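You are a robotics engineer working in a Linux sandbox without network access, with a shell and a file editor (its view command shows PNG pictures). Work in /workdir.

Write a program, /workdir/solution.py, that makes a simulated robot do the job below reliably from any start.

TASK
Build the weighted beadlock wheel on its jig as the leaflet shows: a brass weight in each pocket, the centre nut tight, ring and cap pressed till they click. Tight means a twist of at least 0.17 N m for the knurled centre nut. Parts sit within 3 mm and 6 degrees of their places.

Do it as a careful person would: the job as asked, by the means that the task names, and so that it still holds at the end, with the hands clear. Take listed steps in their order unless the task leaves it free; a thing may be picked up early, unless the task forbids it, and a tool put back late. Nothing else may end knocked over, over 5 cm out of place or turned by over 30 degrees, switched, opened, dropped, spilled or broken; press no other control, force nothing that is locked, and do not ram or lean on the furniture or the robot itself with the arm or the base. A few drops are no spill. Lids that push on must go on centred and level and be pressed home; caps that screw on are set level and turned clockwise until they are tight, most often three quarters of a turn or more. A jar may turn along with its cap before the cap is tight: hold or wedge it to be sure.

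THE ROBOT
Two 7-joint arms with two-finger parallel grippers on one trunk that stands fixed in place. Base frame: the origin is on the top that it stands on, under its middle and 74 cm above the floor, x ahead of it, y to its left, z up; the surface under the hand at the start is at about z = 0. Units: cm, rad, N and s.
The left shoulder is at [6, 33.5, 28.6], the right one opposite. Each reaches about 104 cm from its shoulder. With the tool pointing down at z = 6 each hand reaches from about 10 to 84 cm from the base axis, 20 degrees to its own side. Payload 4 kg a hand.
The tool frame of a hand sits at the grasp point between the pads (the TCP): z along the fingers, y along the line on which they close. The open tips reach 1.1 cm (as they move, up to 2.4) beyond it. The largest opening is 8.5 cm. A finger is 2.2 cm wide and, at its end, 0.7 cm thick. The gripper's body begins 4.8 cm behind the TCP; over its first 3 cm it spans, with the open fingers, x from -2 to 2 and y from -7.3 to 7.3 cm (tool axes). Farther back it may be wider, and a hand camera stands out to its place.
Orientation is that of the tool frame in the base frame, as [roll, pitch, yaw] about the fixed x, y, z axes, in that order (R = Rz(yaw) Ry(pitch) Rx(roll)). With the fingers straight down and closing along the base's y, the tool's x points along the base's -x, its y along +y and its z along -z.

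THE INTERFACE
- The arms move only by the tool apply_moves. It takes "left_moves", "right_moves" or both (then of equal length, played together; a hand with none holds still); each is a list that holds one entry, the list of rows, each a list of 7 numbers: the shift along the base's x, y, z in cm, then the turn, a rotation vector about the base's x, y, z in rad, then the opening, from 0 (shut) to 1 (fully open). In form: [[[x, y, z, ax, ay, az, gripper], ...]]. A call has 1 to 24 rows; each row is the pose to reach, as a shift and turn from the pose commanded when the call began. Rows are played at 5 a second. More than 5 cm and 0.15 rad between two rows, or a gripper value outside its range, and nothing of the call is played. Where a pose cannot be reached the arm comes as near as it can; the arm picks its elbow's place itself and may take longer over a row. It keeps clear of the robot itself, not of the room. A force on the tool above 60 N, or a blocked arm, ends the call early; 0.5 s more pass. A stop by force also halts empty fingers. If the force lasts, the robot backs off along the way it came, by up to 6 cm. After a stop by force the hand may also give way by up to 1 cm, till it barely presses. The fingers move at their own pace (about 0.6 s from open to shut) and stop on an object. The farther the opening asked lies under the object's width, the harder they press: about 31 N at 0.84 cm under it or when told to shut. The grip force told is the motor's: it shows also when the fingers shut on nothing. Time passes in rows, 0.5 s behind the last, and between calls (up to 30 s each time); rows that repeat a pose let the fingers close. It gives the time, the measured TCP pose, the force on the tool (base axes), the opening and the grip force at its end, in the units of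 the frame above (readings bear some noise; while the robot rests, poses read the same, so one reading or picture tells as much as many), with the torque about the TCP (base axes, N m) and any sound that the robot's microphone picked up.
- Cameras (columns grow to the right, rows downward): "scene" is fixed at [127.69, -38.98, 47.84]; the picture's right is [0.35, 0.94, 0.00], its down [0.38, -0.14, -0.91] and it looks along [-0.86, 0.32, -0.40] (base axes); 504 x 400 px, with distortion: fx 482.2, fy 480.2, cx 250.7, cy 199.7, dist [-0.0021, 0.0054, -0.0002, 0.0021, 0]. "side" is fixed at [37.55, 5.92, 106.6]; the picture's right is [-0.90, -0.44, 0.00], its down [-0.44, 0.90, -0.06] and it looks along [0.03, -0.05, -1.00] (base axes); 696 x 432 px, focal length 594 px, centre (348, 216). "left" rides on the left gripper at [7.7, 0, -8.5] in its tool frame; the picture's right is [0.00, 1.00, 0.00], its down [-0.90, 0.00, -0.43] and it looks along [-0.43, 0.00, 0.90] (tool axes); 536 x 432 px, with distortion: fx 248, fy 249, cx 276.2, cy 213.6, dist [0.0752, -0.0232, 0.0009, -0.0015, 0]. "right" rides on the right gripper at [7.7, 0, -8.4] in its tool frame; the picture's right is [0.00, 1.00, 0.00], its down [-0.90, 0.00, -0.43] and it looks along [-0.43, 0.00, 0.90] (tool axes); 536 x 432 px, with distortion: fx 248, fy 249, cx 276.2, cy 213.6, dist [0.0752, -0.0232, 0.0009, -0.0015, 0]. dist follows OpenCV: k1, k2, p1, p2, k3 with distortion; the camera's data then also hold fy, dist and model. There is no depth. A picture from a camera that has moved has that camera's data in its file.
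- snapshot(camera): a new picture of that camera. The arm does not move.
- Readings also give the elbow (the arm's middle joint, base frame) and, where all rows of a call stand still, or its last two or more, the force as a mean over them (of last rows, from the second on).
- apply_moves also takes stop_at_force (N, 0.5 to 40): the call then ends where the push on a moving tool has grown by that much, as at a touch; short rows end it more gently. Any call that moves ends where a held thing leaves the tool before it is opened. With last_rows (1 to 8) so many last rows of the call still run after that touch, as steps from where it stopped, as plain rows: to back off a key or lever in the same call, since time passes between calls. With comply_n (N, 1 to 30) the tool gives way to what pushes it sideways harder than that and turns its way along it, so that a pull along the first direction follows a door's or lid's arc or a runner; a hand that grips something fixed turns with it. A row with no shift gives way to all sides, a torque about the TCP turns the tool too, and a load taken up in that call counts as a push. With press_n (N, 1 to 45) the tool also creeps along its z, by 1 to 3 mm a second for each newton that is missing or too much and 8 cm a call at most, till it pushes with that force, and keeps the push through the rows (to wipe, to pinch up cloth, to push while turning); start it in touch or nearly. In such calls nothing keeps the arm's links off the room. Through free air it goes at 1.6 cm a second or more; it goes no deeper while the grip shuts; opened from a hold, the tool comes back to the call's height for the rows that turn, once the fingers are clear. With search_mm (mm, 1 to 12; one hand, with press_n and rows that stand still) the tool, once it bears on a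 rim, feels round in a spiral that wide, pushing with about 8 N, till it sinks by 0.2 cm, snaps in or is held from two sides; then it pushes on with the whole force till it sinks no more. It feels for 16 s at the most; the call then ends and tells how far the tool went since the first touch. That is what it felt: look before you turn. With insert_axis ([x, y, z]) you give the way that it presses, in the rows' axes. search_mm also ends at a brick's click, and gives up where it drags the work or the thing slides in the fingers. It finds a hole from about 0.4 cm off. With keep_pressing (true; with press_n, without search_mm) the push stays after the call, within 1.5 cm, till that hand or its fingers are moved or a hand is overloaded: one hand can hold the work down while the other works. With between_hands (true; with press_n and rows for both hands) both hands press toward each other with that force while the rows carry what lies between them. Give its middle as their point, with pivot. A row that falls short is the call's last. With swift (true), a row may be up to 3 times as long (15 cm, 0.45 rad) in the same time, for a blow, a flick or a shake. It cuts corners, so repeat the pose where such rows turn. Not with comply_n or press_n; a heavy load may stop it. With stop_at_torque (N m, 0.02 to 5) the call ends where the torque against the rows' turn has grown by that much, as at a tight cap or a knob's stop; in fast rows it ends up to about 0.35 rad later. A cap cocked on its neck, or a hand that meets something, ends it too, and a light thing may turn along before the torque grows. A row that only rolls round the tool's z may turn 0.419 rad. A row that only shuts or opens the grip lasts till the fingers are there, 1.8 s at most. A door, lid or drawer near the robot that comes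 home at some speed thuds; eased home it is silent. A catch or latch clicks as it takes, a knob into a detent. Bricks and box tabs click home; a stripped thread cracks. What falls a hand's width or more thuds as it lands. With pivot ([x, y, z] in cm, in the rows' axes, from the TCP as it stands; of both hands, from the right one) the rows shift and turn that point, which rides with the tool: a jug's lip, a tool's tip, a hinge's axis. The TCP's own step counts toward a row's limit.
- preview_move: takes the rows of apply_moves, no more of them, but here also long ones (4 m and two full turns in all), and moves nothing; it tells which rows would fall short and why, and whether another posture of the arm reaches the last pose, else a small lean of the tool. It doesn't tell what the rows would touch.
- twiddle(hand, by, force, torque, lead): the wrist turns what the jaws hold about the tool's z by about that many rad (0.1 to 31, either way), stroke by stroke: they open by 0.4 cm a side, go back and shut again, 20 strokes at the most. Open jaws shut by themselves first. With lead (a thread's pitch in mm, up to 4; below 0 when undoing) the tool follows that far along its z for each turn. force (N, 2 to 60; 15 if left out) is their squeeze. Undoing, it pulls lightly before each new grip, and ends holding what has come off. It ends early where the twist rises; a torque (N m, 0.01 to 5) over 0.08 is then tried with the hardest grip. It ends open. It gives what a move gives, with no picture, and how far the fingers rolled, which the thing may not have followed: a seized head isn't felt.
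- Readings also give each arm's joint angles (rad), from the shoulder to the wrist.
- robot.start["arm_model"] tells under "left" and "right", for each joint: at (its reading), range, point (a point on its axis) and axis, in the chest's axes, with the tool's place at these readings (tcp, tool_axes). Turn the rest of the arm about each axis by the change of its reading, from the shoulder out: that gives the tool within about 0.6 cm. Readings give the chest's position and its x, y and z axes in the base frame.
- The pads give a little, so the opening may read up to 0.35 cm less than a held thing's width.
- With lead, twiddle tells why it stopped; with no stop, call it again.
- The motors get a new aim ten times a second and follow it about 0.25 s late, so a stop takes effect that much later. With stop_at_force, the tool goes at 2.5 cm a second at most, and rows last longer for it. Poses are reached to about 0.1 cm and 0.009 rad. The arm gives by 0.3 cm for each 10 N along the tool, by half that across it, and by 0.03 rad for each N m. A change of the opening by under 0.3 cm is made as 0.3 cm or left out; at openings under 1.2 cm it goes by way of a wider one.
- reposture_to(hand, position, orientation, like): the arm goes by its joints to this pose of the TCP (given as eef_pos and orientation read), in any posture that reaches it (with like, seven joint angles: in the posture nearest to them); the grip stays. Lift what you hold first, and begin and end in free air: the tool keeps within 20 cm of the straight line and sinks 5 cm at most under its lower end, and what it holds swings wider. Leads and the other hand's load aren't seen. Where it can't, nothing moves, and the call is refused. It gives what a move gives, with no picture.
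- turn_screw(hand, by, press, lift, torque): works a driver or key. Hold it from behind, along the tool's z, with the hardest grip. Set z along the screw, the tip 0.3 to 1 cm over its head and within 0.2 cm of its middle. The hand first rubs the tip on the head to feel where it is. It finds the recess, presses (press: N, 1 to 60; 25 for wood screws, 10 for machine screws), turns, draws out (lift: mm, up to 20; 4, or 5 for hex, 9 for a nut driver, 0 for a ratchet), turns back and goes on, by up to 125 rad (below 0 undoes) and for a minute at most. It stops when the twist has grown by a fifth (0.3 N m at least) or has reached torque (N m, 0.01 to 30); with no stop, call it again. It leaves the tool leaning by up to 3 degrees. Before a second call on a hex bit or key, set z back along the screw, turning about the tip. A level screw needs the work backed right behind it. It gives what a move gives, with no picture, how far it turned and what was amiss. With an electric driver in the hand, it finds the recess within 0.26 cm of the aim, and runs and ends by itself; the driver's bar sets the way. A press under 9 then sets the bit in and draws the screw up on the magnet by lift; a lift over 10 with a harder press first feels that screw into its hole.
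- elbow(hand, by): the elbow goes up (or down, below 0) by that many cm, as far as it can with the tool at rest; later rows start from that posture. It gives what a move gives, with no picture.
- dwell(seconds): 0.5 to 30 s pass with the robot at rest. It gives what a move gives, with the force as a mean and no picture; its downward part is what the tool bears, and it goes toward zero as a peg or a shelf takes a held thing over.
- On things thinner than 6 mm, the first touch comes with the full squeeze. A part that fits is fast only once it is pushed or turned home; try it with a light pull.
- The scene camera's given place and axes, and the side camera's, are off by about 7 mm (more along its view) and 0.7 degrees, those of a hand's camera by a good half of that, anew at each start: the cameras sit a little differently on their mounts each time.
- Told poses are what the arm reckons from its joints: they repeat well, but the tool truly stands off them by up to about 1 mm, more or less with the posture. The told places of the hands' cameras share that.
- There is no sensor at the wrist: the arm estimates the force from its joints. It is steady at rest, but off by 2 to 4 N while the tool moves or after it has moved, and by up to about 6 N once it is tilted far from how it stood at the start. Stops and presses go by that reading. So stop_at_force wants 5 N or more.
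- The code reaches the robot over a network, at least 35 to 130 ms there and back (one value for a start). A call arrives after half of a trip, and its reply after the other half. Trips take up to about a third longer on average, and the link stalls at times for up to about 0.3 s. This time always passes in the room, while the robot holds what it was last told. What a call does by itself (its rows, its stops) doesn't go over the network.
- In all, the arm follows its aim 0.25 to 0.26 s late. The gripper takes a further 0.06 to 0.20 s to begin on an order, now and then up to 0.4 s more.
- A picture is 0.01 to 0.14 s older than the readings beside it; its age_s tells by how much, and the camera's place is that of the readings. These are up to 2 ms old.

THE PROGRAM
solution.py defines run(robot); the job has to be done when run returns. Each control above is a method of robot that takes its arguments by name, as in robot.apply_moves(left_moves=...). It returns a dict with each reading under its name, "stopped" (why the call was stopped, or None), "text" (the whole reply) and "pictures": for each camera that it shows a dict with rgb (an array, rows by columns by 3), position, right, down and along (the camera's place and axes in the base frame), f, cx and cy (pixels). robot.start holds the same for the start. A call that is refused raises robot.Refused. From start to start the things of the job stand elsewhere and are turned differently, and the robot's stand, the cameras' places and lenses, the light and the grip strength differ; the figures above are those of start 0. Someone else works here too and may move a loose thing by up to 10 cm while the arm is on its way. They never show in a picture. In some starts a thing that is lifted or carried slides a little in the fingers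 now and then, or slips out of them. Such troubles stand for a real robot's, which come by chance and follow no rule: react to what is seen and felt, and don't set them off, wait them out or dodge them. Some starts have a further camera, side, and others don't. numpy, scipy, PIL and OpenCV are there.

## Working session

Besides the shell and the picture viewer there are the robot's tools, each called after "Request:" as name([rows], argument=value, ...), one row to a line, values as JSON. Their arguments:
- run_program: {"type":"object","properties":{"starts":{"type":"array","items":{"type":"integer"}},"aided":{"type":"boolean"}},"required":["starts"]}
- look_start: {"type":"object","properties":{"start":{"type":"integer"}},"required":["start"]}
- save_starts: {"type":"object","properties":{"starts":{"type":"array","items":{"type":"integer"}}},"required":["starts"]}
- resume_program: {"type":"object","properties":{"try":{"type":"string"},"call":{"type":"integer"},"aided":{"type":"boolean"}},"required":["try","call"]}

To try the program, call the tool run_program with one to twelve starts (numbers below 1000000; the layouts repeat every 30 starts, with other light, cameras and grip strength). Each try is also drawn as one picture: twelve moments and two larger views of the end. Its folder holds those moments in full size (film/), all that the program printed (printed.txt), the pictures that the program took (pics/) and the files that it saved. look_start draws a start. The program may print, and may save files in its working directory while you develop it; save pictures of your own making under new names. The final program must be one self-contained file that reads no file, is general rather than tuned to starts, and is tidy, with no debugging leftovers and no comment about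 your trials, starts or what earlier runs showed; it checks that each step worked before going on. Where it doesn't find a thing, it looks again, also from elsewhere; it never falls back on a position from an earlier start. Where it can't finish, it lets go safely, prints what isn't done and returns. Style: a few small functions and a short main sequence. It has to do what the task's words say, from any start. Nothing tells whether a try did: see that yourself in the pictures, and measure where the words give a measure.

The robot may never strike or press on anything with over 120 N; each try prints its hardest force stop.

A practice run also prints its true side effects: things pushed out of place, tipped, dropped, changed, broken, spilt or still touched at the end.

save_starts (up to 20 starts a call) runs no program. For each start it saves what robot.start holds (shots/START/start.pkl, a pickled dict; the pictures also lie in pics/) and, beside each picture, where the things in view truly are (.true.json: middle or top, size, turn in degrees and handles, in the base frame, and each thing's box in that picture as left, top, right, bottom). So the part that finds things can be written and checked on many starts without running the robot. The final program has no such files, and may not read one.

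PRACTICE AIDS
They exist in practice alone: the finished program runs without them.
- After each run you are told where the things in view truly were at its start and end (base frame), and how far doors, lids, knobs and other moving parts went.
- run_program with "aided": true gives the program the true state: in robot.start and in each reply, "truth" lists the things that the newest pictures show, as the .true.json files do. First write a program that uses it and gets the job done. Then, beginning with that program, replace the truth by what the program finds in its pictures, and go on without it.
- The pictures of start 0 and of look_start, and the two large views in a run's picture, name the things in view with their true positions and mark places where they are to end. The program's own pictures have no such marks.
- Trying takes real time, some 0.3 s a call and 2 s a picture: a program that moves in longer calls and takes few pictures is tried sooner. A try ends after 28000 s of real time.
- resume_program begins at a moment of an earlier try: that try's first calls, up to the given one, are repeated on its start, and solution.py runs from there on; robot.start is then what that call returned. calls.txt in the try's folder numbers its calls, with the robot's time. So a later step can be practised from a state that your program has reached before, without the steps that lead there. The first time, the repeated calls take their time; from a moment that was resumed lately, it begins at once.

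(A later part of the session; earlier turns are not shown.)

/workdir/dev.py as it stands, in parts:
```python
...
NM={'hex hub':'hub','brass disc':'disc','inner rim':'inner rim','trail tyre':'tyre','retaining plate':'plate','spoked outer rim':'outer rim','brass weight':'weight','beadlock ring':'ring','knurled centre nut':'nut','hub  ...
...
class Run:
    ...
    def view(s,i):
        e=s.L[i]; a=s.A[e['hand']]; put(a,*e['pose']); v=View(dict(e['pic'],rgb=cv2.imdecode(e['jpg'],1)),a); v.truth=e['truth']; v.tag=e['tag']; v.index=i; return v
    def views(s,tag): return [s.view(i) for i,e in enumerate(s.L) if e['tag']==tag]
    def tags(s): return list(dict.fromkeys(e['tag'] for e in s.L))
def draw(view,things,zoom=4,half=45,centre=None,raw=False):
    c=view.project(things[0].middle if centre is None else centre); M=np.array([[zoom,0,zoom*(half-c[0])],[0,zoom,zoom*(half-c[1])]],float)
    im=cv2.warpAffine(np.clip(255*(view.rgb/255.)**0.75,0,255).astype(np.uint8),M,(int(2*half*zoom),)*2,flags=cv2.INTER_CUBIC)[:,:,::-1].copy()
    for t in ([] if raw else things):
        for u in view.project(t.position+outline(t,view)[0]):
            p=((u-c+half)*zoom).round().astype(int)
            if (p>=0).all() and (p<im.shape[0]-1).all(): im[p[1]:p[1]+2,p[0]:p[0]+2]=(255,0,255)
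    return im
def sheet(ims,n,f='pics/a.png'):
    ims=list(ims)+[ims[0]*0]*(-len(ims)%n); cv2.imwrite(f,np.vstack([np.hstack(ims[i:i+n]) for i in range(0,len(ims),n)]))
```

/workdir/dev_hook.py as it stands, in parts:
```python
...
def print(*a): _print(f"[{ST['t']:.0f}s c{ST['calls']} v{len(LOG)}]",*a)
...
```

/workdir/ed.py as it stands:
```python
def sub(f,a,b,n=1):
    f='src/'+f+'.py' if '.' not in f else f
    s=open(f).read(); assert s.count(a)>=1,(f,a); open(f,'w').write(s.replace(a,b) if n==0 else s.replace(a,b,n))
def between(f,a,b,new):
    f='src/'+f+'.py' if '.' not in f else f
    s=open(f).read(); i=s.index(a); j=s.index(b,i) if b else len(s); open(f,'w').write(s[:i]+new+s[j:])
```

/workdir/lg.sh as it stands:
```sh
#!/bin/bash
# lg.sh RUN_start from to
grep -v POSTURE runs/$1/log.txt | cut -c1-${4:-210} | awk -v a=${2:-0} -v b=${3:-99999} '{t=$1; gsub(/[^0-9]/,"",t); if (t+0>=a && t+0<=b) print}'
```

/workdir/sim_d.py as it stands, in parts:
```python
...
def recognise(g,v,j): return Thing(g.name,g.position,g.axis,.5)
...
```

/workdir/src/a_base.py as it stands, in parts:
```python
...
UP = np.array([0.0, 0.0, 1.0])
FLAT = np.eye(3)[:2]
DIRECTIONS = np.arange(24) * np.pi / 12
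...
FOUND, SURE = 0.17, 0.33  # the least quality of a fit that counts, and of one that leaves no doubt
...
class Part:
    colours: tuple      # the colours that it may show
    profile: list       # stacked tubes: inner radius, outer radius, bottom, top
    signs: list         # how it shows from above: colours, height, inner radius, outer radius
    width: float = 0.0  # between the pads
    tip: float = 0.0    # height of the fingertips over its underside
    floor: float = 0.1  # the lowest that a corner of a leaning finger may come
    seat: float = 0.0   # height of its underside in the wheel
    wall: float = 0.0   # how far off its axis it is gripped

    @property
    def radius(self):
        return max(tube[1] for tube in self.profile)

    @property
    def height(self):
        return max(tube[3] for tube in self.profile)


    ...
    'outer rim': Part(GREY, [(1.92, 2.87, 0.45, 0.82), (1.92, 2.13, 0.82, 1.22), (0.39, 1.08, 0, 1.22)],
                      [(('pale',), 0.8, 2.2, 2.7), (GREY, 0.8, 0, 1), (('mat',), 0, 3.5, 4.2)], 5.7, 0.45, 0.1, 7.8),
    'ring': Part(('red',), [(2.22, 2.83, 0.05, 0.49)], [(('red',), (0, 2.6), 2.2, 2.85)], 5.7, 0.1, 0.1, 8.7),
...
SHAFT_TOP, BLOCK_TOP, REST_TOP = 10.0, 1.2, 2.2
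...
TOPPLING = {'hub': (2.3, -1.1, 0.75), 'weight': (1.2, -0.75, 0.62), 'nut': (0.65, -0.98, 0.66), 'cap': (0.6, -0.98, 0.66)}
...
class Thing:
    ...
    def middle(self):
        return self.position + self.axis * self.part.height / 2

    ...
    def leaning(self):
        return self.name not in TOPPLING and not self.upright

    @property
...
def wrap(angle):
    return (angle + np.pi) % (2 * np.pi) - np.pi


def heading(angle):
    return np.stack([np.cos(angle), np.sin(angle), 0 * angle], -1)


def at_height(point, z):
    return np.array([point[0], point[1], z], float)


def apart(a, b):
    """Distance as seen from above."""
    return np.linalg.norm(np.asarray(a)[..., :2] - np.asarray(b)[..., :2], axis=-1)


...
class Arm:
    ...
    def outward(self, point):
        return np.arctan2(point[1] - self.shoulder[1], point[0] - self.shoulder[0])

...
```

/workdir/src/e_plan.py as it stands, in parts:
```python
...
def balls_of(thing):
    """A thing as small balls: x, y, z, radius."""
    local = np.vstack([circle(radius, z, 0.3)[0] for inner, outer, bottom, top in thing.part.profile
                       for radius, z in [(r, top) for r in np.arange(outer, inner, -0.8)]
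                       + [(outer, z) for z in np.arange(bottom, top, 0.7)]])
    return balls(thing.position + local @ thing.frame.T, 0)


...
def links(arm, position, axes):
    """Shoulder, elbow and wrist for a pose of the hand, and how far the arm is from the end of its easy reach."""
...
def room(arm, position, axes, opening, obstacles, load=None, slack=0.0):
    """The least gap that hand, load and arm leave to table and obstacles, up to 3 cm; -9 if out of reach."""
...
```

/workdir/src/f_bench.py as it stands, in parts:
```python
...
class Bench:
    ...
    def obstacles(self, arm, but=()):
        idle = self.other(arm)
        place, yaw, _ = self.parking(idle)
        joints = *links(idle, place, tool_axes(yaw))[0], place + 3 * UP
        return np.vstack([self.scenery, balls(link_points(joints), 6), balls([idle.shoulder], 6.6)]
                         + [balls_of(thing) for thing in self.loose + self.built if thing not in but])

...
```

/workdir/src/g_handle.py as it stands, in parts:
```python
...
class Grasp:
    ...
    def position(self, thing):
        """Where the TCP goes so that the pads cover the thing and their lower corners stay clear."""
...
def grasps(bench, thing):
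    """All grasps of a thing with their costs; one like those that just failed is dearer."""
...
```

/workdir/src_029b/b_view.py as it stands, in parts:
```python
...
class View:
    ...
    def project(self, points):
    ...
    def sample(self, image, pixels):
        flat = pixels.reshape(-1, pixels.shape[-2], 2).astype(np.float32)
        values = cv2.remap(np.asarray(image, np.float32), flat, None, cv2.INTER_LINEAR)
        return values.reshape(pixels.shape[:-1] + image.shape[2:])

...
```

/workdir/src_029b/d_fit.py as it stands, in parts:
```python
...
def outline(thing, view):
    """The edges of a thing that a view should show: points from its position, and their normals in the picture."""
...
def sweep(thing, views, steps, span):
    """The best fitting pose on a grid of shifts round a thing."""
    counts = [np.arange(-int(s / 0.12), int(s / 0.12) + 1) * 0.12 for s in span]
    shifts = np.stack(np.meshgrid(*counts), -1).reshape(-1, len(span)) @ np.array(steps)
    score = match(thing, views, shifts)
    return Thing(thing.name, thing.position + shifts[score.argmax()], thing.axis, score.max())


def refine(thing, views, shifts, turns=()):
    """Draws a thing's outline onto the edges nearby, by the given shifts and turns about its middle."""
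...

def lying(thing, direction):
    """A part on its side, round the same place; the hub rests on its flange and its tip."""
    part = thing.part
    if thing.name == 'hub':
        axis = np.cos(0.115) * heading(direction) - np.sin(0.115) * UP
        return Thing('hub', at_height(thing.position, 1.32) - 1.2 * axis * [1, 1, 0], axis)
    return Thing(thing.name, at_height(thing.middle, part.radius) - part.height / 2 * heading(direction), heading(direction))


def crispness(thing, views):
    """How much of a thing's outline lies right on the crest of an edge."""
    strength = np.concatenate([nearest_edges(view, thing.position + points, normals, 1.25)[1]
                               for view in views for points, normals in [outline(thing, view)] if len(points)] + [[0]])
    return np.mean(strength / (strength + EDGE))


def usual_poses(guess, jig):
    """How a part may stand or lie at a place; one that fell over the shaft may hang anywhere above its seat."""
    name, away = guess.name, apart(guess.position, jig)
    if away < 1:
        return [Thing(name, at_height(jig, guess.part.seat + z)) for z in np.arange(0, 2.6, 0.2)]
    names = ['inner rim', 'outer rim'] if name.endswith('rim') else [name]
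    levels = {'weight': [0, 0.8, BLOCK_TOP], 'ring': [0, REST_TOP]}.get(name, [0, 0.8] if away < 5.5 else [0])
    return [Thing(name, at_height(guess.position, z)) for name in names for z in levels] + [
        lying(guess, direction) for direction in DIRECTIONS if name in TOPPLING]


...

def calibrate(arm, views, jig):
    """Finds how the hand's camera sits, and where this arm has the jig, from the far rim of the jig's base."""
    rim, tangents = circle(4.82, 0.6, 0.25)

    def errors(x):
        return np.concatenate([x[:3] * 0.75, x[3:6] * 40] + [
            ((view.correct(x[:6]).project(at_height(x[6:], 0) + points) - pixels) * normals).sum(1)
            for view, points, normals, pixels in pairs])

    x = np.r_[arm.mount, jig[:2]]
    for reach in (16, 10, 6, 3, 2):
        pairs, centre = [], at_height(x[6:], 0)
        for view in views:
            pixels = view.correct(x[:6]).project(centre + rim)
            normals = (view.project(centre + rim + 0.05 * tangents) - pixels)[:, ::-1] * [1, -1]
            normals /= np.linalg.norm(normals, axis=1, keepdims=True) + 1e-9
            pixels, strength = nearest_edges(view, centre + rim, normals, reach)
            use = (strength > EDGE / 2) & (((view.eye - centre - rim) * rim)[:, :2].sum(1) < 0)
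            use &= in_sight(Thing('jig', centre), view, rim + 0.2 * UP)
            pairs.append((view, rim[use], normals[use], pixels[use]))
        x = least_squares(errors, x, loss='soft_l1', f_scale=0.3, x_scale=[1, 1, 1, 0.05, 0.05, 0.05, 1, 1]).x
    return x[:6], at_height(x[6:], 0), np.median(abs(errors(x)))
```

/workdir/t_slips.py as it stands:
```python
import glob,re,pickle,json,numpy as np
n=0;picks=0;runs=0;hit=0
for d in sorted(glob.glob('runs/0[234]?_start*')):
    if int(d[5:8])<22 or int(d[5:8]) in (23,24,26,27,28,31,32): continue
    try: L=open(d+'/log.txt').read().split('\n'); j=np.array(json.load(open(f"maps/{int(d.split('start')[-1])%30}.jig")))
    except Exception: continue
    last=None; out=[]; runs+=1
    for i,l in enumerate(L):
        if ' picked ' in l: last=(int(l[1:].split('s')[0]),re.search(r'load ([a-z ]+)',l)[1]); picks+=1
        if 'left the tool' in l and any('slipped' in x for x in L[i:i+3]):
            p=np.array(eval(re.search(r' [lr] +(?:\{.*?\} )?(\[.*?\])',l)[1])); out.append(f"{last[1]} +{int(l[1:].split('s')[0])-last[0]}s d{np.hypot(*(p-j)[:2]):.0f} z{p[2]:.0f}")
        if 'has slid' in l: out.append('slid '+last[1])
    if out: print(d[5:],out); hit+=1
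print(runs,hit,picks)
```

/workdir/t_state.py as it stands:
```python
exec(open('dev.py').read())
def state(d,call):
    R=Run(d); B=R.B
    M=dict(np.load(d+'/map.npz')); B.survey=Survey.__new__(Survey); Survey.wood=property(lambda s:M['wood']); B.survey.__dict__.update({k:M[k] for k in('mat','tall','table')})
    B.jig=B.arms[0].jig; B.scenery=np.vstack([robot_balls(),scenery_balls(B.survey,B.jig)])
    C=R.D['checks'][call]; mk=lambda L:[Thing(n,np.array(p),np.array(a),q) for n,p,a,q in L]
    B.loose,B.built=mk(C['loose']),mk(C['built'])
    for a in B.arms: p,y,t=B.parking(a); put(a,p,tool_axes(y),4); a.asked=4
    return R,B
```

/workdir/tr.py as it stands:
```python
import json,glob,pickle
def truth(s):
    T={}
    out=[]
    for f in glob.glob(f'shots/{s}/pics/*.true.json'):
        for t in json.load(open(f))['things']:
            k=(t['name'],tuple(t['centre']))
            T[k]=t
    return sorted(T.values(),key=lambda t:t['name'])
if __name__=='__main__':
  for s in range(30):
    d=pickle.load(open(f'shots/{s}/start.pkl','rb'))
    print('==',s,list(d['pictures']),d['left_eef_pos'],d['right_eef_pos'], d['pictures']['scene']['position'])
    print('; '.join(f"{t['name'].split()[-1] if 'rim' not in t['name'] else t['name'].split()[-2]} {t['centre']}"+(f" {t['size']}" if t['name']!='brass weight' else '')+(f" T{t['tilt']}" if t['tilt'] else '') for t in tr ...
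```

```bash
cd /workdir; for s in 217 211; do echo == $s; awk '/inspect ring/{p=1} p' runs/035_start$s/log.txt | cut -c1-200|head -50; done
```

```text
== 217
[160s c82 v34]   inspect ring[ 29.5  -24.25] -> ring[ 29.42 -24.22   2.2 ] q0.59 err[ 0.02  0.08 -0.05]
[160s c82 v34] {'name': 'ring rest', 'centre': [29.6, -20.1, 1.1], 'size': [15.6, 4.8, 2.2], 'yaw': -92.0, 'tilt': 0, 'foot_top_z': [0.0, 2.2]}
[182s c93 v37] TEST dz-0.2 dy0.25 q0 freeTrue z-0.00 o5.68 F[-2.8, -0.4, 0.7] tilt2 moved[-0.2  0.   0. ] [[29.6, -20.1, 1.1]]
[194s c106 v40] TEST dz-0.2 dy0.25 q1 freeTrue z-0.02 o5.68 F[-1.2, -1.7, 4.0] tilt0 moved[ 0.1 -0.3  0. ] [[29.6, -20.3, 1.1]]
[208s c119 v43] TEST dz-0.2 dy-0.4 q0 freeTrue z0.01 o5.68 F[-2.2, 1.0, -0.3] tilt3 moved[0.4 0.  0. ] [[29.6, -20.3, 1.1]]
[220s c132 v46] TEST dz-0.2 dy-0.4 q1 freeTrue z-0.02 o5.68 F[-2.1, -1.2, 1.6] tilt1 moved[0.1 0.4 0. ] [[29.6, -20.1, 1.1]]
[233s c145 v49] TEST dz0 dy0 q0 freeTrue z0.02 o5.68 F[-1.1, -0.5, -0.1] tilt2 moved[0.1 0.  0. ] [[29.7, -20.1, 1.1]]
[246s c158 v52] TEST dz0 dy0 q1 freeTrue z0.07 o5.68 F[-0.8, -0.4, 0.5] tilt0 moved[0.  0.1 0. ] [[29.7, -20.1, 1.1]]
[261s c173 v55] TEST dz0 dy0.15 q0 freeTrue z-0.02 o5.68 F[-1.9, -1.3, -0.2] tilt0 moved[0. 0. 0.] [[29.7, -20.1, 1.1]]
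[274s c186 v58] TEST dz0 dy0.15 q1 freeTrue z-0.03 o5.68 F[-1.8, -1.3, 1.5] tilt0 moved[ 0.  -0.1  0. ] [[29.7, -20.1, 1.1]]
[287s c200 v60]     ~  l  [29.95, -23.85, 4.58] F [-2.7, 0.4, 3.1] ['row 1: the force on the tool passed its limit at 60 N (the readings are from after the stop)'] 
[287s c201 v61] TEST dz0 dy-0.25 q0 freeTrue z-0.00 o2.93 F[-2.7, 0.4, 3.1] tilt90 moved[0.1 1.6 1.7] [[31.7, -20.4, 1.1]]
[293s c205 v62] Traceback (most recent call last):
  File "solution.py", line 1546, in run
    try: _run(r)
         ~~~~^^^
  File "solution.py", line 1571, in _run
    ring=last_look(b,arm,ring); c,tilt,r=true()
  File "solution.py", line 1108, in last_look
    raise Failed(f'the {thing.name} has moved')
<run_path>.Failed: the ring has moved

[293s c205 v62] wall 310 cpu 12 MB 345
== 211
[166s c83 v34]   inspect ring[ 35.  -40.5] -> ring[ 35.09 -40.54   2.2 ] q0.63 err[-0.01 -0.04 -0.05]
[166s c83 v34] {'name': 'ring rest', 'centre': [34.2, -36.4, 1.1], 'size': [15.6, 4.8, 2.2], 'yaw': -78.0, 'tilt': 0, 'foot_top_z': [0.0, 2.2]}
[172s c91 v37] TEST dz-0.2 dy0.25 q0 freeTrue z0.02 o5.69 F[2.9, -1.1, 2.2] tilt1 moved[-0.2 -0.1  0. ] [[34.2, -36.4, 1.1]]
[186s c105 v40] TEST dz-0.2 dy0.25 q1 freeTrue z0.01 o5.69 F[2.3, 0.7, 0.0] tilt0 moved[ 0.1 -0.3  0. ] [[34.2, -36.4, 1.1]]
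[199s c117 v43] TEST dz-0.2 dy-0.4 q0 freeTrue z0.04 o5.69 F[1.8, 0.3, 0.6] tilt0 moved[0.4 0.1 0. ] [[34.2, -36.4, 1.1]]
[214s c132 v46] TEST dz-0.2 dy-0.4 q1 freeTrue z-0.06 o5.69 F[1.8, -1.5, 3.6] tilt1 moved[0.  0.3 0. ] [[34.3, -36.3, 1.1]]
[229s c147 v49] TEST dz0 dy0 q0 freeTrue z-0.00 o5.69 F[2.6, 0.0, 1.5] tilt2 moved[ 0.  -0.1  0.1] [[34.3, -36.3, 1.1]]
[242s c160 v52] TEST dz0 dy0 q1 freeTrue z-0.06 o5.69 F[3.2, -0.3, 2.4] tilt0 moved[0. 0. 0.] [[34.3, -36.3, 1.1]]
[258s c175 v55] TEST dz0 dy0.15 q0 freeTrue z0.03 o0.49 F[2.3, -2.5, 9.4] tilt89 moved[-0.1  0.2  1.7] [[33.0, -36.4, 1.1]]
[264s c179 v56] Traceback (most recent call last):
  File "solution.py", line 1546, in run
    try: _run(r)
         ~~~~^^^
  File "solution.py", line 1571, in _run
    ring=last_look(b,arm,ring); c,tilt,r=true()
  File "solution.py", line 1108, in last_look
    raise Failed(f'the {thing.name} has moved')
<run_path>.Failed: the ring has moved

[264s c179 v56] wall 281 cpu 12 MB 346
```

```bash
cd /workdir
cat > t_a.py <<'E'
exec(open('dev.py').read())
ims=[]
for s in 214,217,212:
    R=Run(f'runs/033_start{s}')
    for tag in R.tags():
        if not tag.startswith('close weight'): continue
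        p=np.array([float(x) for x in tag.split()[-3:]])
        V=R.views(tag)
        c=[t for t in V[0].truth if t['name']=='brass weight' and apart(t['centre'],p)<1.6 and 60<t['tilt']<120]
        if c and len(ims)<24:
            t=recognise(Thing('weight',p),V,R.A['left'].jig); print(s,tag,t.axis,t.quality,c[0])
            ims+=[draw(v,[t],zoom=5,half=22,raw=True) for v in V[:2]]
sheet(ims,6)
E
python t_a.py
```

```text
214 close weight 91 20.00 31.50 0.00 [ 0.64 -0.77  0.  ] 0.3821665314102626 {'name': 'brass weight', 'centre': [20.0, 31.6, 0.6], 'size': [1.1, 1.1, 2.2], 'yaw': 40.0, 'tilt': 90, 'foot_top_z': [-0.1, 1.3]}
214 close weight 153 42.50 -10.00 0.00 [-0.24  0.97  0.  ] 0.42959784358332076 {'name': 'brass weight', 'centre': [42.7, -10.2, 0.6], 'size': [1.1, 1.1, 2.2], 'yaw': -166.0, 'tilt': 90, 'foot_top_z': [-0.2, 1.3]}
214 close weight 157 36.50 -6.75 0.00 [-0.83 -0.56  0.  ] 0.3471034134327661 {'name': 'brass weight', 'centre': [36.5, -6.9, 0.6], 'size': [1.1, 1.1, 2.2], 'yaw': 125.0, 'tilt': 90, 'foot_top_z': [0.0, 1.1]}
214 close weight 167 -2.50 13.50 0.00 [ 1.   -0.06  0.  ] 0.4460854854849675 {'name': 'brass weight', 'centre': [-2.9, 13.6, 0.6], 'size': [1.1, 1.1, 2.2], 'yaw': -94.0, 'tilt': 90, 'foot_top_z': [-0.2, 1.3]}
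217 close weight 125 15.50 1.25 0.00 [ 1.   -0.04  0.  ] 0.27878325905453416 {'name': 'brass weight', 'centre': [15.1, 1.2, 0.6], 'size': [1.1, 1.1, 2.2], 'yaw': -91.0, 'tilt': 90, 'foot_top_z': [-0.1, 1.2]}
217 close weight 150 27.00 3.25 0.00 [ 0.85 -0.53  0.  ] 0.3186932604028712 {'name': 'brass weight', 'centre': [26.9, 3.4, 0.5], 'size': [1.1, 1.1, 2.2], 'yaw': -123.0, 'tilt': 90, 'foot_top_z': [-0.1, 1.2]}
217 close weight 171 30.75 -6.25 0.00 [-0.89  0.46  0.  ] 0.35370523346891347 {'name': 'brass weight', 'centre': [30.5, -6.3, 0.6], 'size': [1.1, 1.1, 2.2], 'yaw': 63.0, 'tilt': 90, 'foot_top_z': [-0.1, 1.3]}
217 close weight 175 11.50 1.50 0.00 [0.82 0.57 0.  ] 0.3762431428893294 {'name': 'brass weight', 'centre': [11.0, 1.4, 0.6], 'size': [1.1, 1.1, 2.2], 'yaw': 125.0, 'tilt': 90, 'foot_top_z': [0.0, 1.2]}
217 close weight 199 35.25 6.50 0.00 [0.3  0.95 0.  ] 0.2966398128426959 {'name': 'brass weight', 'centre': [35.2, 6.3, 0.6], 'size': [1.1, 1.1, 2.2], 'yaw': -19.0, 'tilt': 90, 'foot_top_z': [-0.1, 1.2]}
217 close weight 203 31.25 -1.50 0.00 [-0.72  0.69  0.  ] 0.3349693784546274 {'name': 'brass weight', 'centre': [31.1, -1.3, 0.6], 'size': [1.1, 1.1, 2.2], 'yaw': 48.0, 'tilt': 90, 'foot_top_z': [-0.2, 1.3]}
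217 close weight 213 30.00 10.00 0.52 [ 1.   -0.06  0.  ] 0.2963123025964227 {'name': 'brass weight', 'centre': [28.9, 10.0, 0.5], 'size': [1.1, 1.1, 2.2], 'yaw': 88.0, 'tilt': 90, 'foot_top_z': [-0.1, 1.2]}
217 close weight 217 30.00 10.00 0.52 [ 1.   -0.05  0.  ] 0.24034124353040054 {'name': 'brass weight', 'centre': [28.9, 9.9, 0.6], 'size': [1.1, 1.1, 2.2], 'yaw': -91.0, 'tilt': 90, 'foot_top_z': [-0.1, 1.3]}
```

View /workdir/pics/a.png

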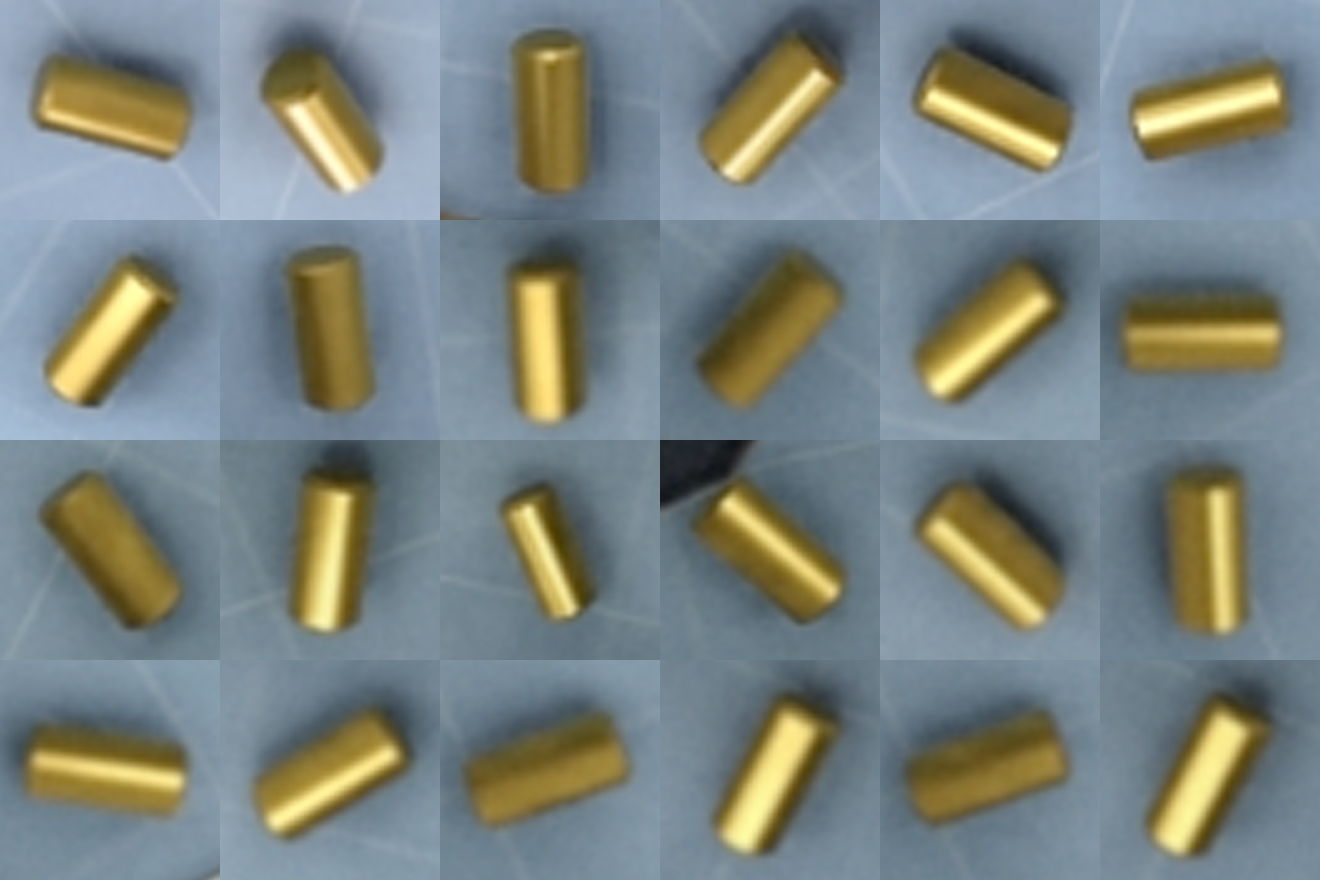

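```bash
cd /workdir; ./lg.sh 033_start214 1268 1345 170 | grep -E "inspect|~|picked"; ./lg.sh 033_start210 245 290 170| grep -E "inspect|~|picked"; ./lg.sh 033_start218 1238 1300 170| grep -E "inspect|~|picked"; ./lg.sh 033_start230 1164 1215 170| grep -E "inspect|~|picked"; cat > t_a.py <<'E'
exec(open('dev.py').read())
ims=[]
for s,i,p in (214,203,[24.2,8.6,1]),(210,52,[47.3,-5.2,1]),(218,178,[30.4,8,9]),(230,178,[38.5,-5.9,1.5]),(216,175,[21.4,-23.3,.3]),(212,211,[26.1,5.7,7]):
    R=Run(f'runs/033_start{s}')
    if s==212: i=190
    ims+=[draw(R.view(j),[],zoom=2.5,half=66,raw=True,centre=np.array(p)) for j in (i,i+1)]; print(R.L[i]['tag'],R.L[i+1]['tag'])
sheet(ims,4)
E
python t_a.py
```

```text
[1281s c677 v205]   inspect plate[24.25  8.75] -> plate[24.39  8.72  0.  ] q0.38 err[ 0.19  0.12 -0.55] T16
[1285s c681 v206]     ~  l  [24.49, 8.76, 3.65] F [1.8, -0.8, 1.1] ['row 5: F'] 
[1293s c686 v208]   inspect plate[24.39  8.72] -> plate[24.39  8.71  0.  ] q0.38 err[ 0.19  0.11 -0.55] T16
[1301s c690 v209]     ~  l  [24.46, 8.71, 3.64] F [0.8, -0.8, 1.8] ['row 5: F'] 
[1308s c695 v211]   inspect plate[24.39  8.71] -> plate[24.37  8.7   0.  ] q0.38 err[ 0.17  0.1  -0.55] T16
[1313s c699 v212]     ~  l  [24.19, 8.43, 3.59] F [1.4, 1.0, 2.9] ['row 6: F'] 
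[1320s c704 v214]   inspect plate[24.37  8.7 ] -> plate[24.38  8.7   0.  ] q0.37 err[ 0.18  0.1  -0.55] T16
[1324s c708 v215]     ~  l  [24.35, 8.75, 3.63] F [0.7, 0.0, 0.8] ['row 6: F'] 
[1332s c713 v217]   inspect plate[24.38  8.7 ] -> plate[24.38  8.69  0.  ] q0.35 err[ 0.18  0.19 -0.55] T16
[1336s c717 v218]     ~  l  [24.15, 8.35, 3.66] F [0.2, -0.1, 1.6] ['row 5: F'] 
[1344s c722 v220]   inspect plate[24.38  8.69] -> plate[24.34  8.68  0.  ] q0.36 err[ 0.24  0.18 -0.55] T16
[255s c135 v54]   inspect weight[47.5  -5.25] -> weight[47.6  -4.78  0.  ] q0.29 err[ 0.3   0.42 -0.3 ] T90
[260s c139 v55]     ~  l  [48.48, -4.73, 4.26] F [0.4, -1.0, 1.5] ['row 6: F'] 
[268s c144 v57]   inspect weight[47.6  -4.78] -> weight[48.02 -4.94  0.  ] q0.29 err[ 0.22  0.46 -0.3 ] T90
[275s c148 v58]     ~  l  [48.17, -4.7, 4.3] F [1.3, -1.0, 0.2] ['row 5: F'] 
[282s c153 v60]   inspect weight[48.02 -4.94] -> weight[48.09 -4.96  0.  ] q0.30 err[ 0.29  0.44 -0.2 ] T90
[1248s c716 v180]   inspect nut[ 10.25 -36.75] -> None 
[1266s c722 v182]   inspect nut[30.5   9.94] -> nut[30.84 10.77  9.7 ] q0.35 err[0.14 4.87 1.46]
[1285s c735 v185]   inspect nut[30.84 10.77] -> nut[30.85 10.78  9.7 ] q0.34 err[0.25 4.78 1.46]
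[1180s c730 v180]   inspect ring[38.75 -6.  ] -> ring[38.68 -5.83  1.37] ax[-0.44  0.16  0.88] q0.70 err[0.07 0.11 0.09] T153
[1203s c744 v183]   inspect ring[38.68 -5.83] -> ring[37.93 -8.    0.  ] q0.32 err[ 0.23  0.2  -1.15] T155
[1214s c748 v185]   inspect ring[37.93 -8.  ] -> ring[38.05 -7.91  0.  ] q0.34 err[ 0.35  0.29 -1.15] T155
close plate 203 24.25 8.75 0.00 close plate 203 24.25 8.75 0.00
close weight 52 47.50 -5.25 0.00 close weight 52 47.50 -5.25 0.00
close nut 178 10.25 -36.75 0.00 close nut 178 10.25 -36.75 0.00
close ring 178 38.75 -6.00 2.20 close ring 178 38.75 -6.00 2.20
close ring 175 21.25 -23.25 2.20 close ring 175 21.25 -23.25 2.20
close weight 189 25.25 8.25 0.00 close weight 191 41.25 7.75 0.00
```

View /workdir/pics/a.png

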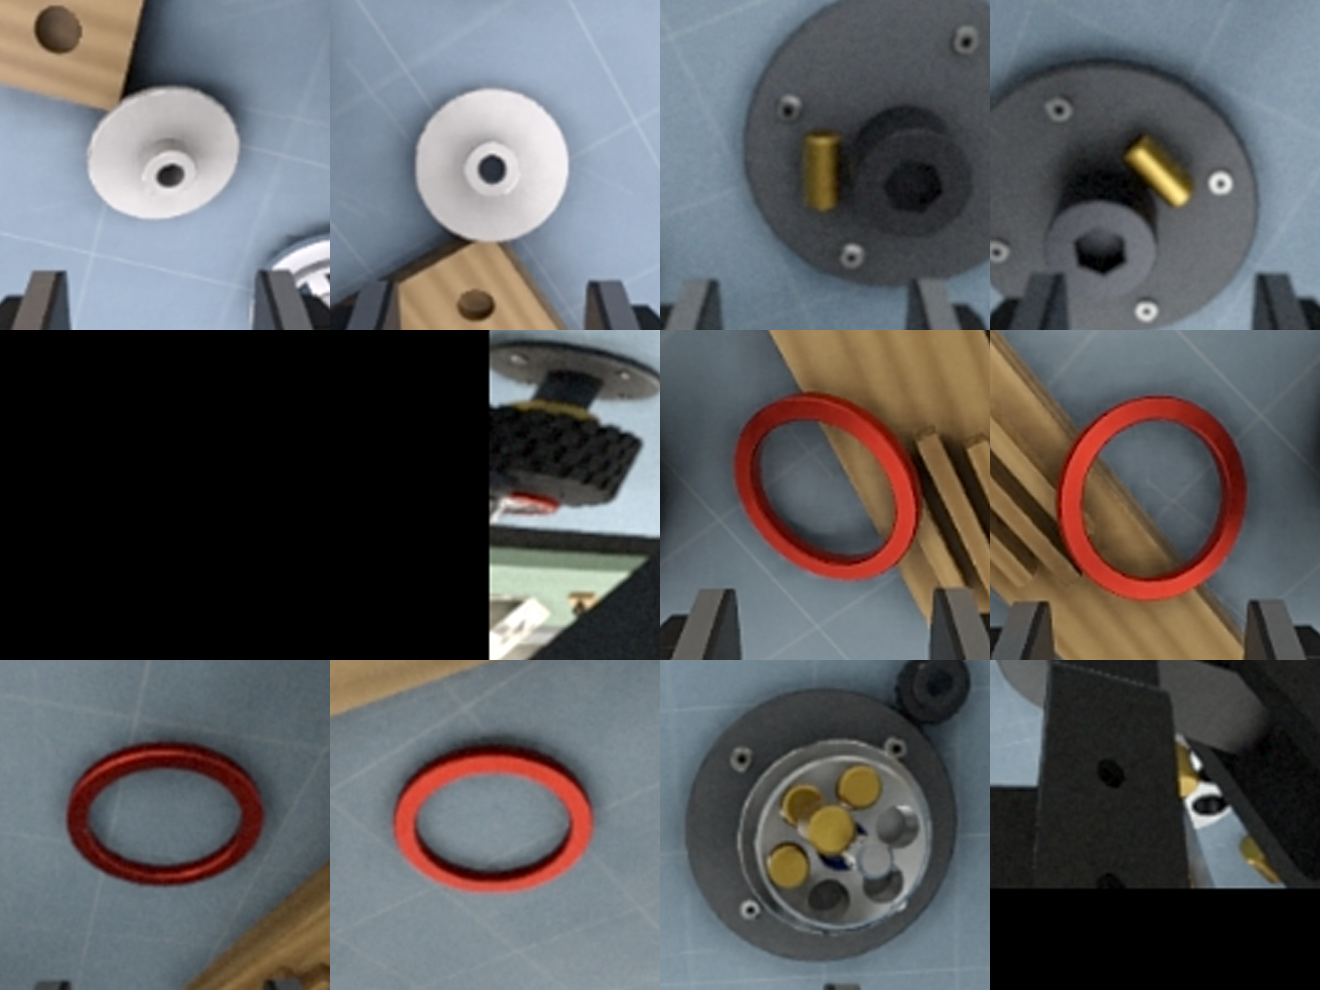

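```bash
cd /workdir; cat > t_a.py <<'E'
exec(open('dev.py').read())
ims=[]
for s,name,p in (218,'nut',[30.5,9.9,9]),(229,'cap',[30.4,0,9]):
    R=Run(f'runs/033_start{s}')
    tags=[t for t in R.tags() if t.startswith('close '+name) and apart([float(x) for x in t.split()[-3:]],p)<1.5]; print(tags)
    for t in tags[0],tags[-1]: ims+=[draw(v,[],zoom=1.5,half=110,raw=True,centre=np.array(p)) for v in R.views(t)]
sheet(ims,4)
E
python t_a.py; python t_slips.py 2>&1 | tail -25 | cut -c1-200
```

```text
['close nut 180 30.50 9.94 9.70', 'close nut 183 30.84 10.77 9.70', 'close nut 186 30.85 10.78 9.70', 'close nut 189 30.86 10.83 9.70', 'close nut 192 30.85 10.81 9.70', 'close nut 195 30.83 10.89 9.70']
['close cap 344 30.42 -0.00 10.20']
022_start12 ['slid hub', 'slid hub', 'slid weight']
025_start120 ['nut +248s d38 z8']
025_start121 ['outer rim +2s d29 z11', 'cap +3s d14 z8']
025_start142 ['slid weight']
029_start126 ['disc +1s d34 z7', 'weight +91s d10 z5', 'slid weight', 'slid tyre']
029_start152 ['weight +4s d22 z5']
030_start196 ['weight +2s d10 z7']
030_start200 ['weight +2s d11 z15']
030_start206 ['weight +2s d3 z15', 'slid plate', 'tyre +89s d19 z16']
030_start207 ['slid weight', 'plate +37s d41 z12']
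030_start208 ['nut +2s d10 z6', 'outer rim +1s d19 z9']
033_start211 ['outer rim +5s d0 z14']
033_start213 ['hub +6s d0 z9']
033_start216 ['outer rim +1s d21 z9']
033_start217 ['disc +36s d13 z9', 'weight +2s d8 z7', 'weight +6s d17 z8', 'outer rim +29s d13 z9']
033_start229 ['weight +3s d9 z15', 'slid weight']
56 16 740
```

View /workdir/pics/a.png

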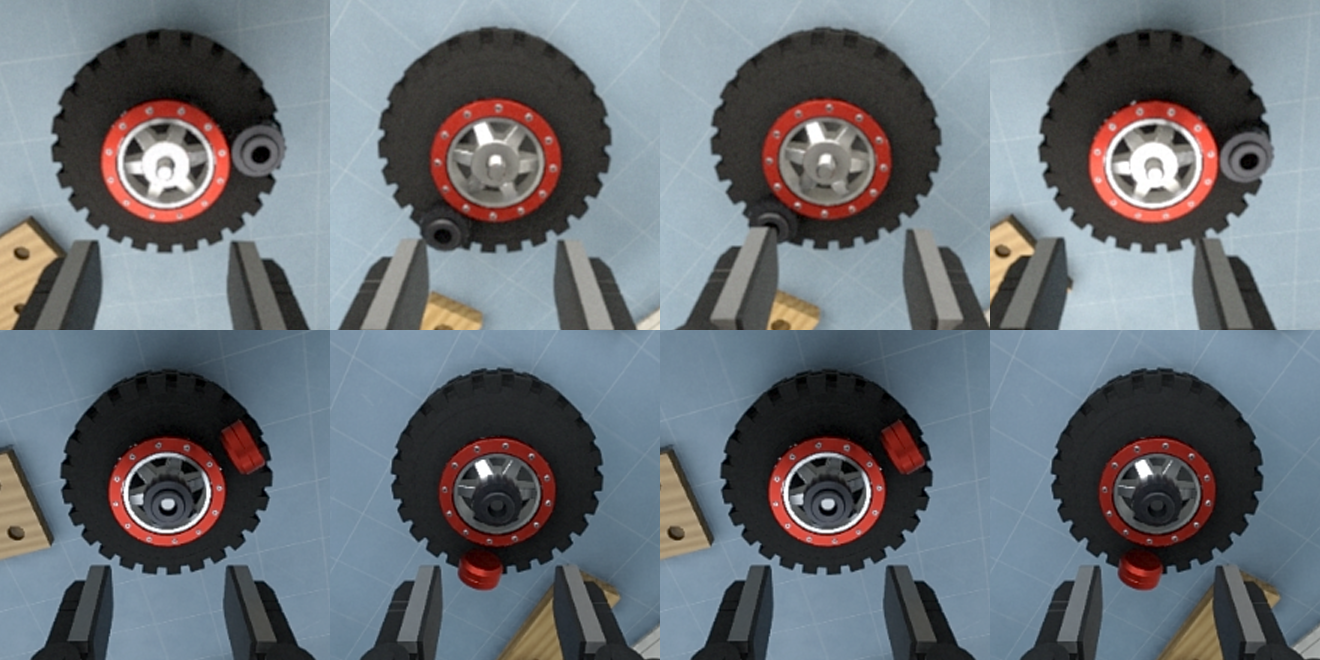

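```bash
cd /workdir; cp -r src src_033b; grep -E "inspect|==" runs/033_start212/log.txt | tail -12 | cut -c1-170; cat > t_a.py <<'E'
exec(open('t_state.py').read())
for d,c,name in ('runs/033_start213',161,'hub'),('runs/033_start212',684,'weight'):
    R,B=state(d,c)
    for t in [t for t in B.loose if t.name==name and not t.upright]:
        near=[o for o in B.loose if o is not t and apart(o.position,t.position)<16]
        print(t,[ (o.name,o.position[:2]) for o in near])
        for cost,arm,yaw,tilt,off,side in grasps(B,t):
            g=Grasp(arm,yaw,tilt,off,side,0.6)
            if not off: print(arm.hand,f'cost{cost:.1f} rel{wrap(yaw-arm.outward(t.position)):.2f} tilt{tilt} ease{links(arm,g.position(t),g.axes)[1]:.1f} room{g.room(t,B.obstacles(arm,[t])):.2f} free{g.room(t,B.obstacles(arm,[t,*near])):.2f}')
E
python t_a.py
```

```text
[1124s c621 v193]   inspect weight[41.25  7.75] -> weight[41.29  7.78  0.  ] q0.58 err[-0.01  0.08  0.  ]
[1210s c669 v211] == weight
[1228s c675 v213]   inspect weight[26.25  8.  ] -> None 
[1235s c679 v215]   inspect weight[46.5  6.5] -> weight[46.92  6.88  0.  ] q0.47 err[-0.08 -0.02  0.  ] T180
[1235s c679 v215] == weight
[1247s c684 v217]   inspect weight[46.92  6.88] -> weight[46.94  6.91  0.  ] q0.49 err[-0.06  0.01  0.  ] T180
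[1247s c684 v217] == weight
[1257s c689 v219]   inspect weight[46.94  6.91] -> weight[46.93  6.91  0.  ] q0.48 err[-0.07  0.01  0.  ] T180
[1257s c689 v219] == weight
[1268s c694 v221]   inspect weight[46.93  6.91] -> weight[46.95  6.89  0.  ] q0.50 err[-0.05 -0.01  0.  ] T180
[1268s c694 v221] == weight
[1279s c699 v223]   inspect weight[46.95  6.89] -> weight[46.92  6.89  0.  ] q0.50 err[-0.08 -0.01  0.  ] T180
Thing(name='hub', position=array([ 8.53, 10.54,  1.32]), axis=array([ 0.86, -0.5 , -0.11]), quality=0.32038478245643803) [('plate', array([ 4.25, 23.75])), ('weight', array([13.5 ,  8.45])), ('weight', array([13.75, -4.5 ])), ('weight', array([ 8.63, 14.01])), ('weight', array([6.92, 5.5 ]))]
left cost10.5 rel0.93 tilt0 ease-0.9 room-9.00 free-9.00
left cost10.5 rel-2.21 tilt0 ease-1.5 room-9.00 free-9.00
left cost1.1 rel0.93 tilt0.62 ease2.6 room-0.53 free-0.53
left cost1.5 rel-2.21 tilt-0.95 ease-0.6 room-9.00 free-9.00
right cost10.0 rel-2.04 tilt0 ease0.7 room0.02 free0.02
right cost10.0 rel1.10 tilt0 ease1.7 room0.02 free0.02
right cost0.6 rel-2.04 tilt0.62 ease-0.0 room-9.00 free-9.00
right cost1.0 rel1.10 tilt-0.95 ease-0.6 room-9.00 free-9.00
```

```bash
cd /workdir; cat > t_a.py <<'E'
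exec(open('t_state.py').read())
R,B=state('runs/033_start212',684)
t=[t for t in B.loose if t.name=='weight' and t.position[0]>45][0]
print([(o.name,o.position[:2]) for o in B.loose],B.jig)
ob={a:B.obstacles(a,[t]) for a in B.arms}
res=[]
for cost,arm,yaw,tilt,off,side in grasps(B,t):
    g=Grasp(arm,yaw,tilt,off,side,0.6); res.append((g.room(t,ob[arm]),arm.hand,yaw,tilt,off))
for r in sorted(res)[::-1][:6]: print(np.round(r[0],2),r[1:])
S=B.scenery; n=S[apart(S,t.position)<4]; print(n[np.argsort(apart(n,t.position))][:12])
V=[R.view(i) for i in (215,216)]
sheet([v.rgb[:,:,::-1] for v in V],2)
E
python t_a.py
```

```text
[('tyre', array([43.75, 34.25])), ('ring', array([ 37.  , -15.25])), ('cap', array([ 25.75, -32.  ])), ('plate', array([35.75,  8.5 ])), ('outer rim', array([ 15.5 , -20.75])), ('nut', array([30.,  1.])), ('weight', array([9.75, 1.75])), ('weight', array([46.94,  6.91]))] [25.52  5.09  0.  ]
-0.02 ('right', np.float64(3.115162943206787), 0, -0.55)
-0.09 ('left', np.float64(-3.040758465558663), 0, -0.55)
-0.09 ('right', np.float64(3.2451629432067874), 0, -0.55)
-0.18 ('right', np.float64(2.985162943206787), 0, -0.55)
-0.23 ('left', np.float64(-2.910758465558663), 0, -0.55)
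-0.23 ('right', np.float64(2.985162943206787), 0.62, 0)
[[47.   7.   1.7  0.5]
 [48.   7.   3.4  0.5]
 [48.   6.   1.7  0.5]
 [48.   8.   1.7  0.5]
 [49.   7.   5.1  0.5]
 [48.   5.   1.7  0.5]
 [49.   6.   3.4  0.5]
 [49.   8.   3.4  0.5]
 [49.   5.   3.4  0.5]
 [49.   9.   1.7  0.5]
 [50.   7.   6.8  0.5]
 [48.   4.   1.7  0.5]]
```

View /workdir/pics/a.png

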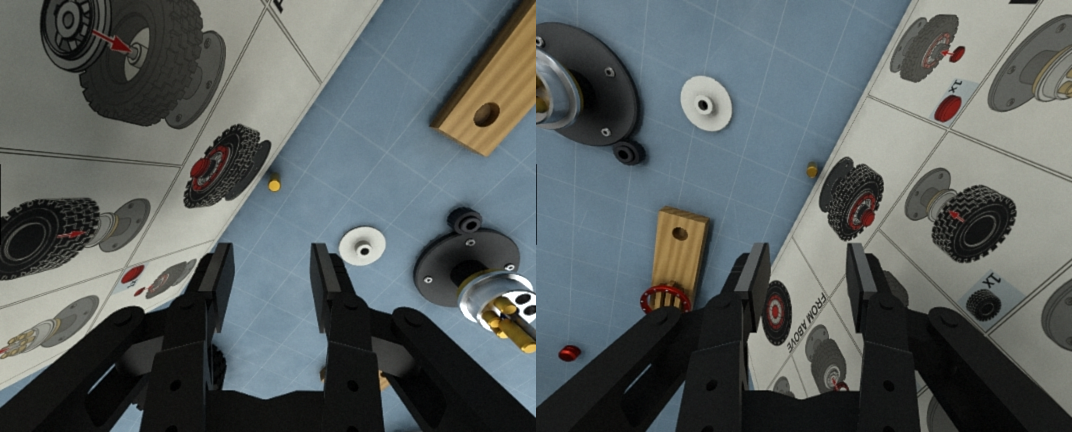

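```bash
cd /workdir; cat ed.py; cat > /tmp/e1.py <<'E'
from ed import *
A,D,P,F,G,H=['src/'+n+'.py' for n in('a_base','d_fit','e_plan','f_bench','g_handle','h_build')]
sub(A,"""    wall: float = 0.0   # how far off its axis it is gripped
""","""    wall: float = 0.0   # how far off its axis it is gripped
    slack: float = 0.15  # how far over its seat it may come to a stop
""")
sub(A,"5.7, 0.45, 0.1, 7.8),","5.7, 0.25, 0.1, 7.8, slack=0.3),")
sub(A,"""        return self.name not in TOPPLING and not self.upright
""","""        return self.name not in TOPPLING and not self.upright and not self.upturned

    @property
    def upturned(self):
        return self.axis[2] < -0.5

    @cached_property
    def ground(self):
        return balls_of(self)[:, 2].min()
""")
between(D,"def lying(","def crispness",'''def lying(thing, direction, level=0.0):
    """A part on its side, round the same place; the hub rests on its flange and its tip."""
    part, along = thing.part, heading(direction)
    if thing.name == 'hub':
        return Thing('hub', at_height(thing.position, level + 1.32) - 1.2 * along, np.cos(0.115) * along - np.sin(0.115) * UP)
    return Thing(thing.name, at_height(thing.middle, level + part.radius) - part.height / 2 * along, along)


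''')
between(D,"def usual_poses(","def calibrate",'''def face_down(ring, views):
    """Whether the ring's twelve bolt heads are missing from the side that shows."""
    angles = np.arange(144) * np.pi / 72
    heads = ring.position + 2.53 * heading(angles) + ring.part.height * UP
    return max(abs(np.mean(np.exp(12j * angles) * view.sample(view.tone, view.project(heads))[:, 1]))
               for view in views) < 0.2


def usual_poses(guess, jig):
    """How a part may stand or lie at a place; one that fell over the shaft may hang anywhere above its seat."""
    name, away = guess.name, apart(guess.position, jig)
    if away < 1:
        return [Thing(name, at_height(jig, guess.part.seat + z)) for z in np.arange(0, 2.6, 0.2)]
    names = ['inner rim', 'outer rim'] if name.endswith('rim') else [name]
    levels = {'weight': [0, 0.8, BLOCK_TOP], 'ring': [0, REST_TOP]}.get(name, [0, 0.8] if away < 5.5 else [0])
    return [Thing(name, at_height(guess.position, z)) for name in names for z in levels] + [
        lying(guess, direction) for direction in DIRECTIONS if name in TOPPLING]


def odd_poses(guess, levels):
    """How a part may lie on top of something, or lean against it."""
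    poses = [Thing(guess.name, at_height(guess.position, z)) for z in levels]
    if guess.name in TOPPLING:
        return poses + [lying(guess, direction, z) for direction, z in product(DIRECTIONS, levels)]
    return poses + [Thing(guess.name, at_height(guess.position, guess.part.radius * np.sin(tilt)),
                          np.cos(tilt) * UP + np.sin(tilt) * heading(direction))
                    for tilt, direction in product((0.17, 0.32, 0.47, 0.62), DIRECTIONS)]


def best_of(poses, views, count=1, span=1.2):
    return sorted((sweep(pose, views, FLAT, (span, span)) for pose in poses), key=lambda thing: -thing.quality)[:count]


def right_way_round(thing, guess, views):
    """Tells the top of a part from its underside where the two have nearly the same outline."""
    if thing.name == 'ring' and thing.upright and face_down(thing, views):
        return thing.reversed
    if thing.name in ('nut', 'cap'):
        other = refine(thing.reversed, views, FLAT, () if thing.upright else UP)
        expected = {t: t.upright or t.axis[:2] @ guess.axis[:2] > 0.7 for t in (thing, other)}
        return max(expected, key=lambda t: crispness(t, views) * (1 + 0.14 * expected[t]))
    return thing


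def recognise(guess, views, jig):
    """The part and pose that best explain close views of a place."""
    thing, = best_of(best_of(usual_poses(guess, jig), views), views)
    return right_way_round(refine(thing, views, FLAT, () if thing.upright else UP), guess, views)


def recognise_odd(guess, views, levels, span):
    """As recognise, for a part that fell or was pushed onto something."""
    things = [refine(pose, views, np.eye(3), np.eye(3)[:0 if pose.upright and pose.name in TOPPLING else 3])
              for pose in best_of(odd_poses(guess, levels), views, 4, span)]
    thing = max(things, key=lambda thing: thing.quality)
    thing = refine(Thing(thing.name, thing.position), views, np.eye(3)) if thing.upright else thing
    return right_way_round(thing, guess, views)


''')
E
python /tmp/e1.py 2>&1 || (cp /tmp/e1.py t_e.py; python t_e.py); grep -n "def lying" -A3 src/d_fit.py | head -5
```

```text
def sub(f,a,b,n=1):
    f='src/'+f+'.py' if '.' not in f else f
    s=open(f).read(); assert s.count(a)>=1,(f,a); open(f,'w').write(s.replace(a,b) if n==0 else s.replace(a,b,n))
def between(f,a,b,new):
    f='src/'+f+'.py' if '.' not in f else f
    s=open(f).read(); i=s.index(a); j=s.index(b,i) if b else len(s); open(f,'w').write(s[:i]+new+s[j:])
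115:def lying(thing, direction, level=0.0):
116-    """A part on its side, round the same place; the hub rests on its flange and its tip."""
117-    part, along = thing.part, heading(direction)
118-    if thing.name == 'hub':
```

```bash
cd /workdir; nproc; cat > t_odd.py <<'E'
import os; os.environ['OMP_NUM_THREADS']='1'; os.environ['OPENBLAS_NUM_THREADS']='1'
exec(open('dev.py').read())
cv2.setNumThreads(1)
from multiprocessing import Pool
def job(d):
    R=Run(d); out=[]; jig=R.A['left'].jig
    if jig is None: return out
    later=False
    for tag in R.tags():
        later|=tag.startswith('survey') and tag!='survey'
        if not tag.startswith('close'): continue
        w=tag.split(); name=' '.join(w[1:-4]); p=np.array([float(x) for x in w[-3:]]); V=R.views(tag)[:2]
        if len(V)<2 or V[0].truth is None or apart(p,jig)<1.2: continue
        g=Thing(name,p); c=[t for v in V for t in v.truth if NM[t['name']]==name and apart(t['centre'],p)<3.5]
        c=min(c,key=lambda t:apart(t['centre'],p)) if c else None
        u=recognise(g,V,jig)
        plain=c and c['tilt']<3 and abs(u.middle[2]-c['centre'][2])<.15
        if plain and u.quality>SURE and not (later and hash(tag)%3==0): continue
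        t0=time.time(); o=recognise_odd(g,V,np.arange(0.4,2.5,0.4),1.2)
        e=lambda t: (np.linalg.norm(t.middle-c['centre']),np.degrees(np.arccos(np.clip(t.axis[2],-1,1)))) if c else (9,0)
        out.append((d[5:],w[-4],name,bool(plain),c and c['tilt'],u.quality,*e(u),o.quality,*e(o),time.time()-t0))
    return out
with Pool(int(sys.argv[1])) as P: res=sum(P.map(job,sorted(glob.glob('runs/033_*')+glob.glob('runs/030_*')),1),[])
pickle.dump(res,open('odd.pkl','wb'))
E
time timeout 570 python t_odd.py 4 2>&1 | tail -5
```

```text
2
real	6m40.580s
user	12m15.132s
sys	0m12.422s
```

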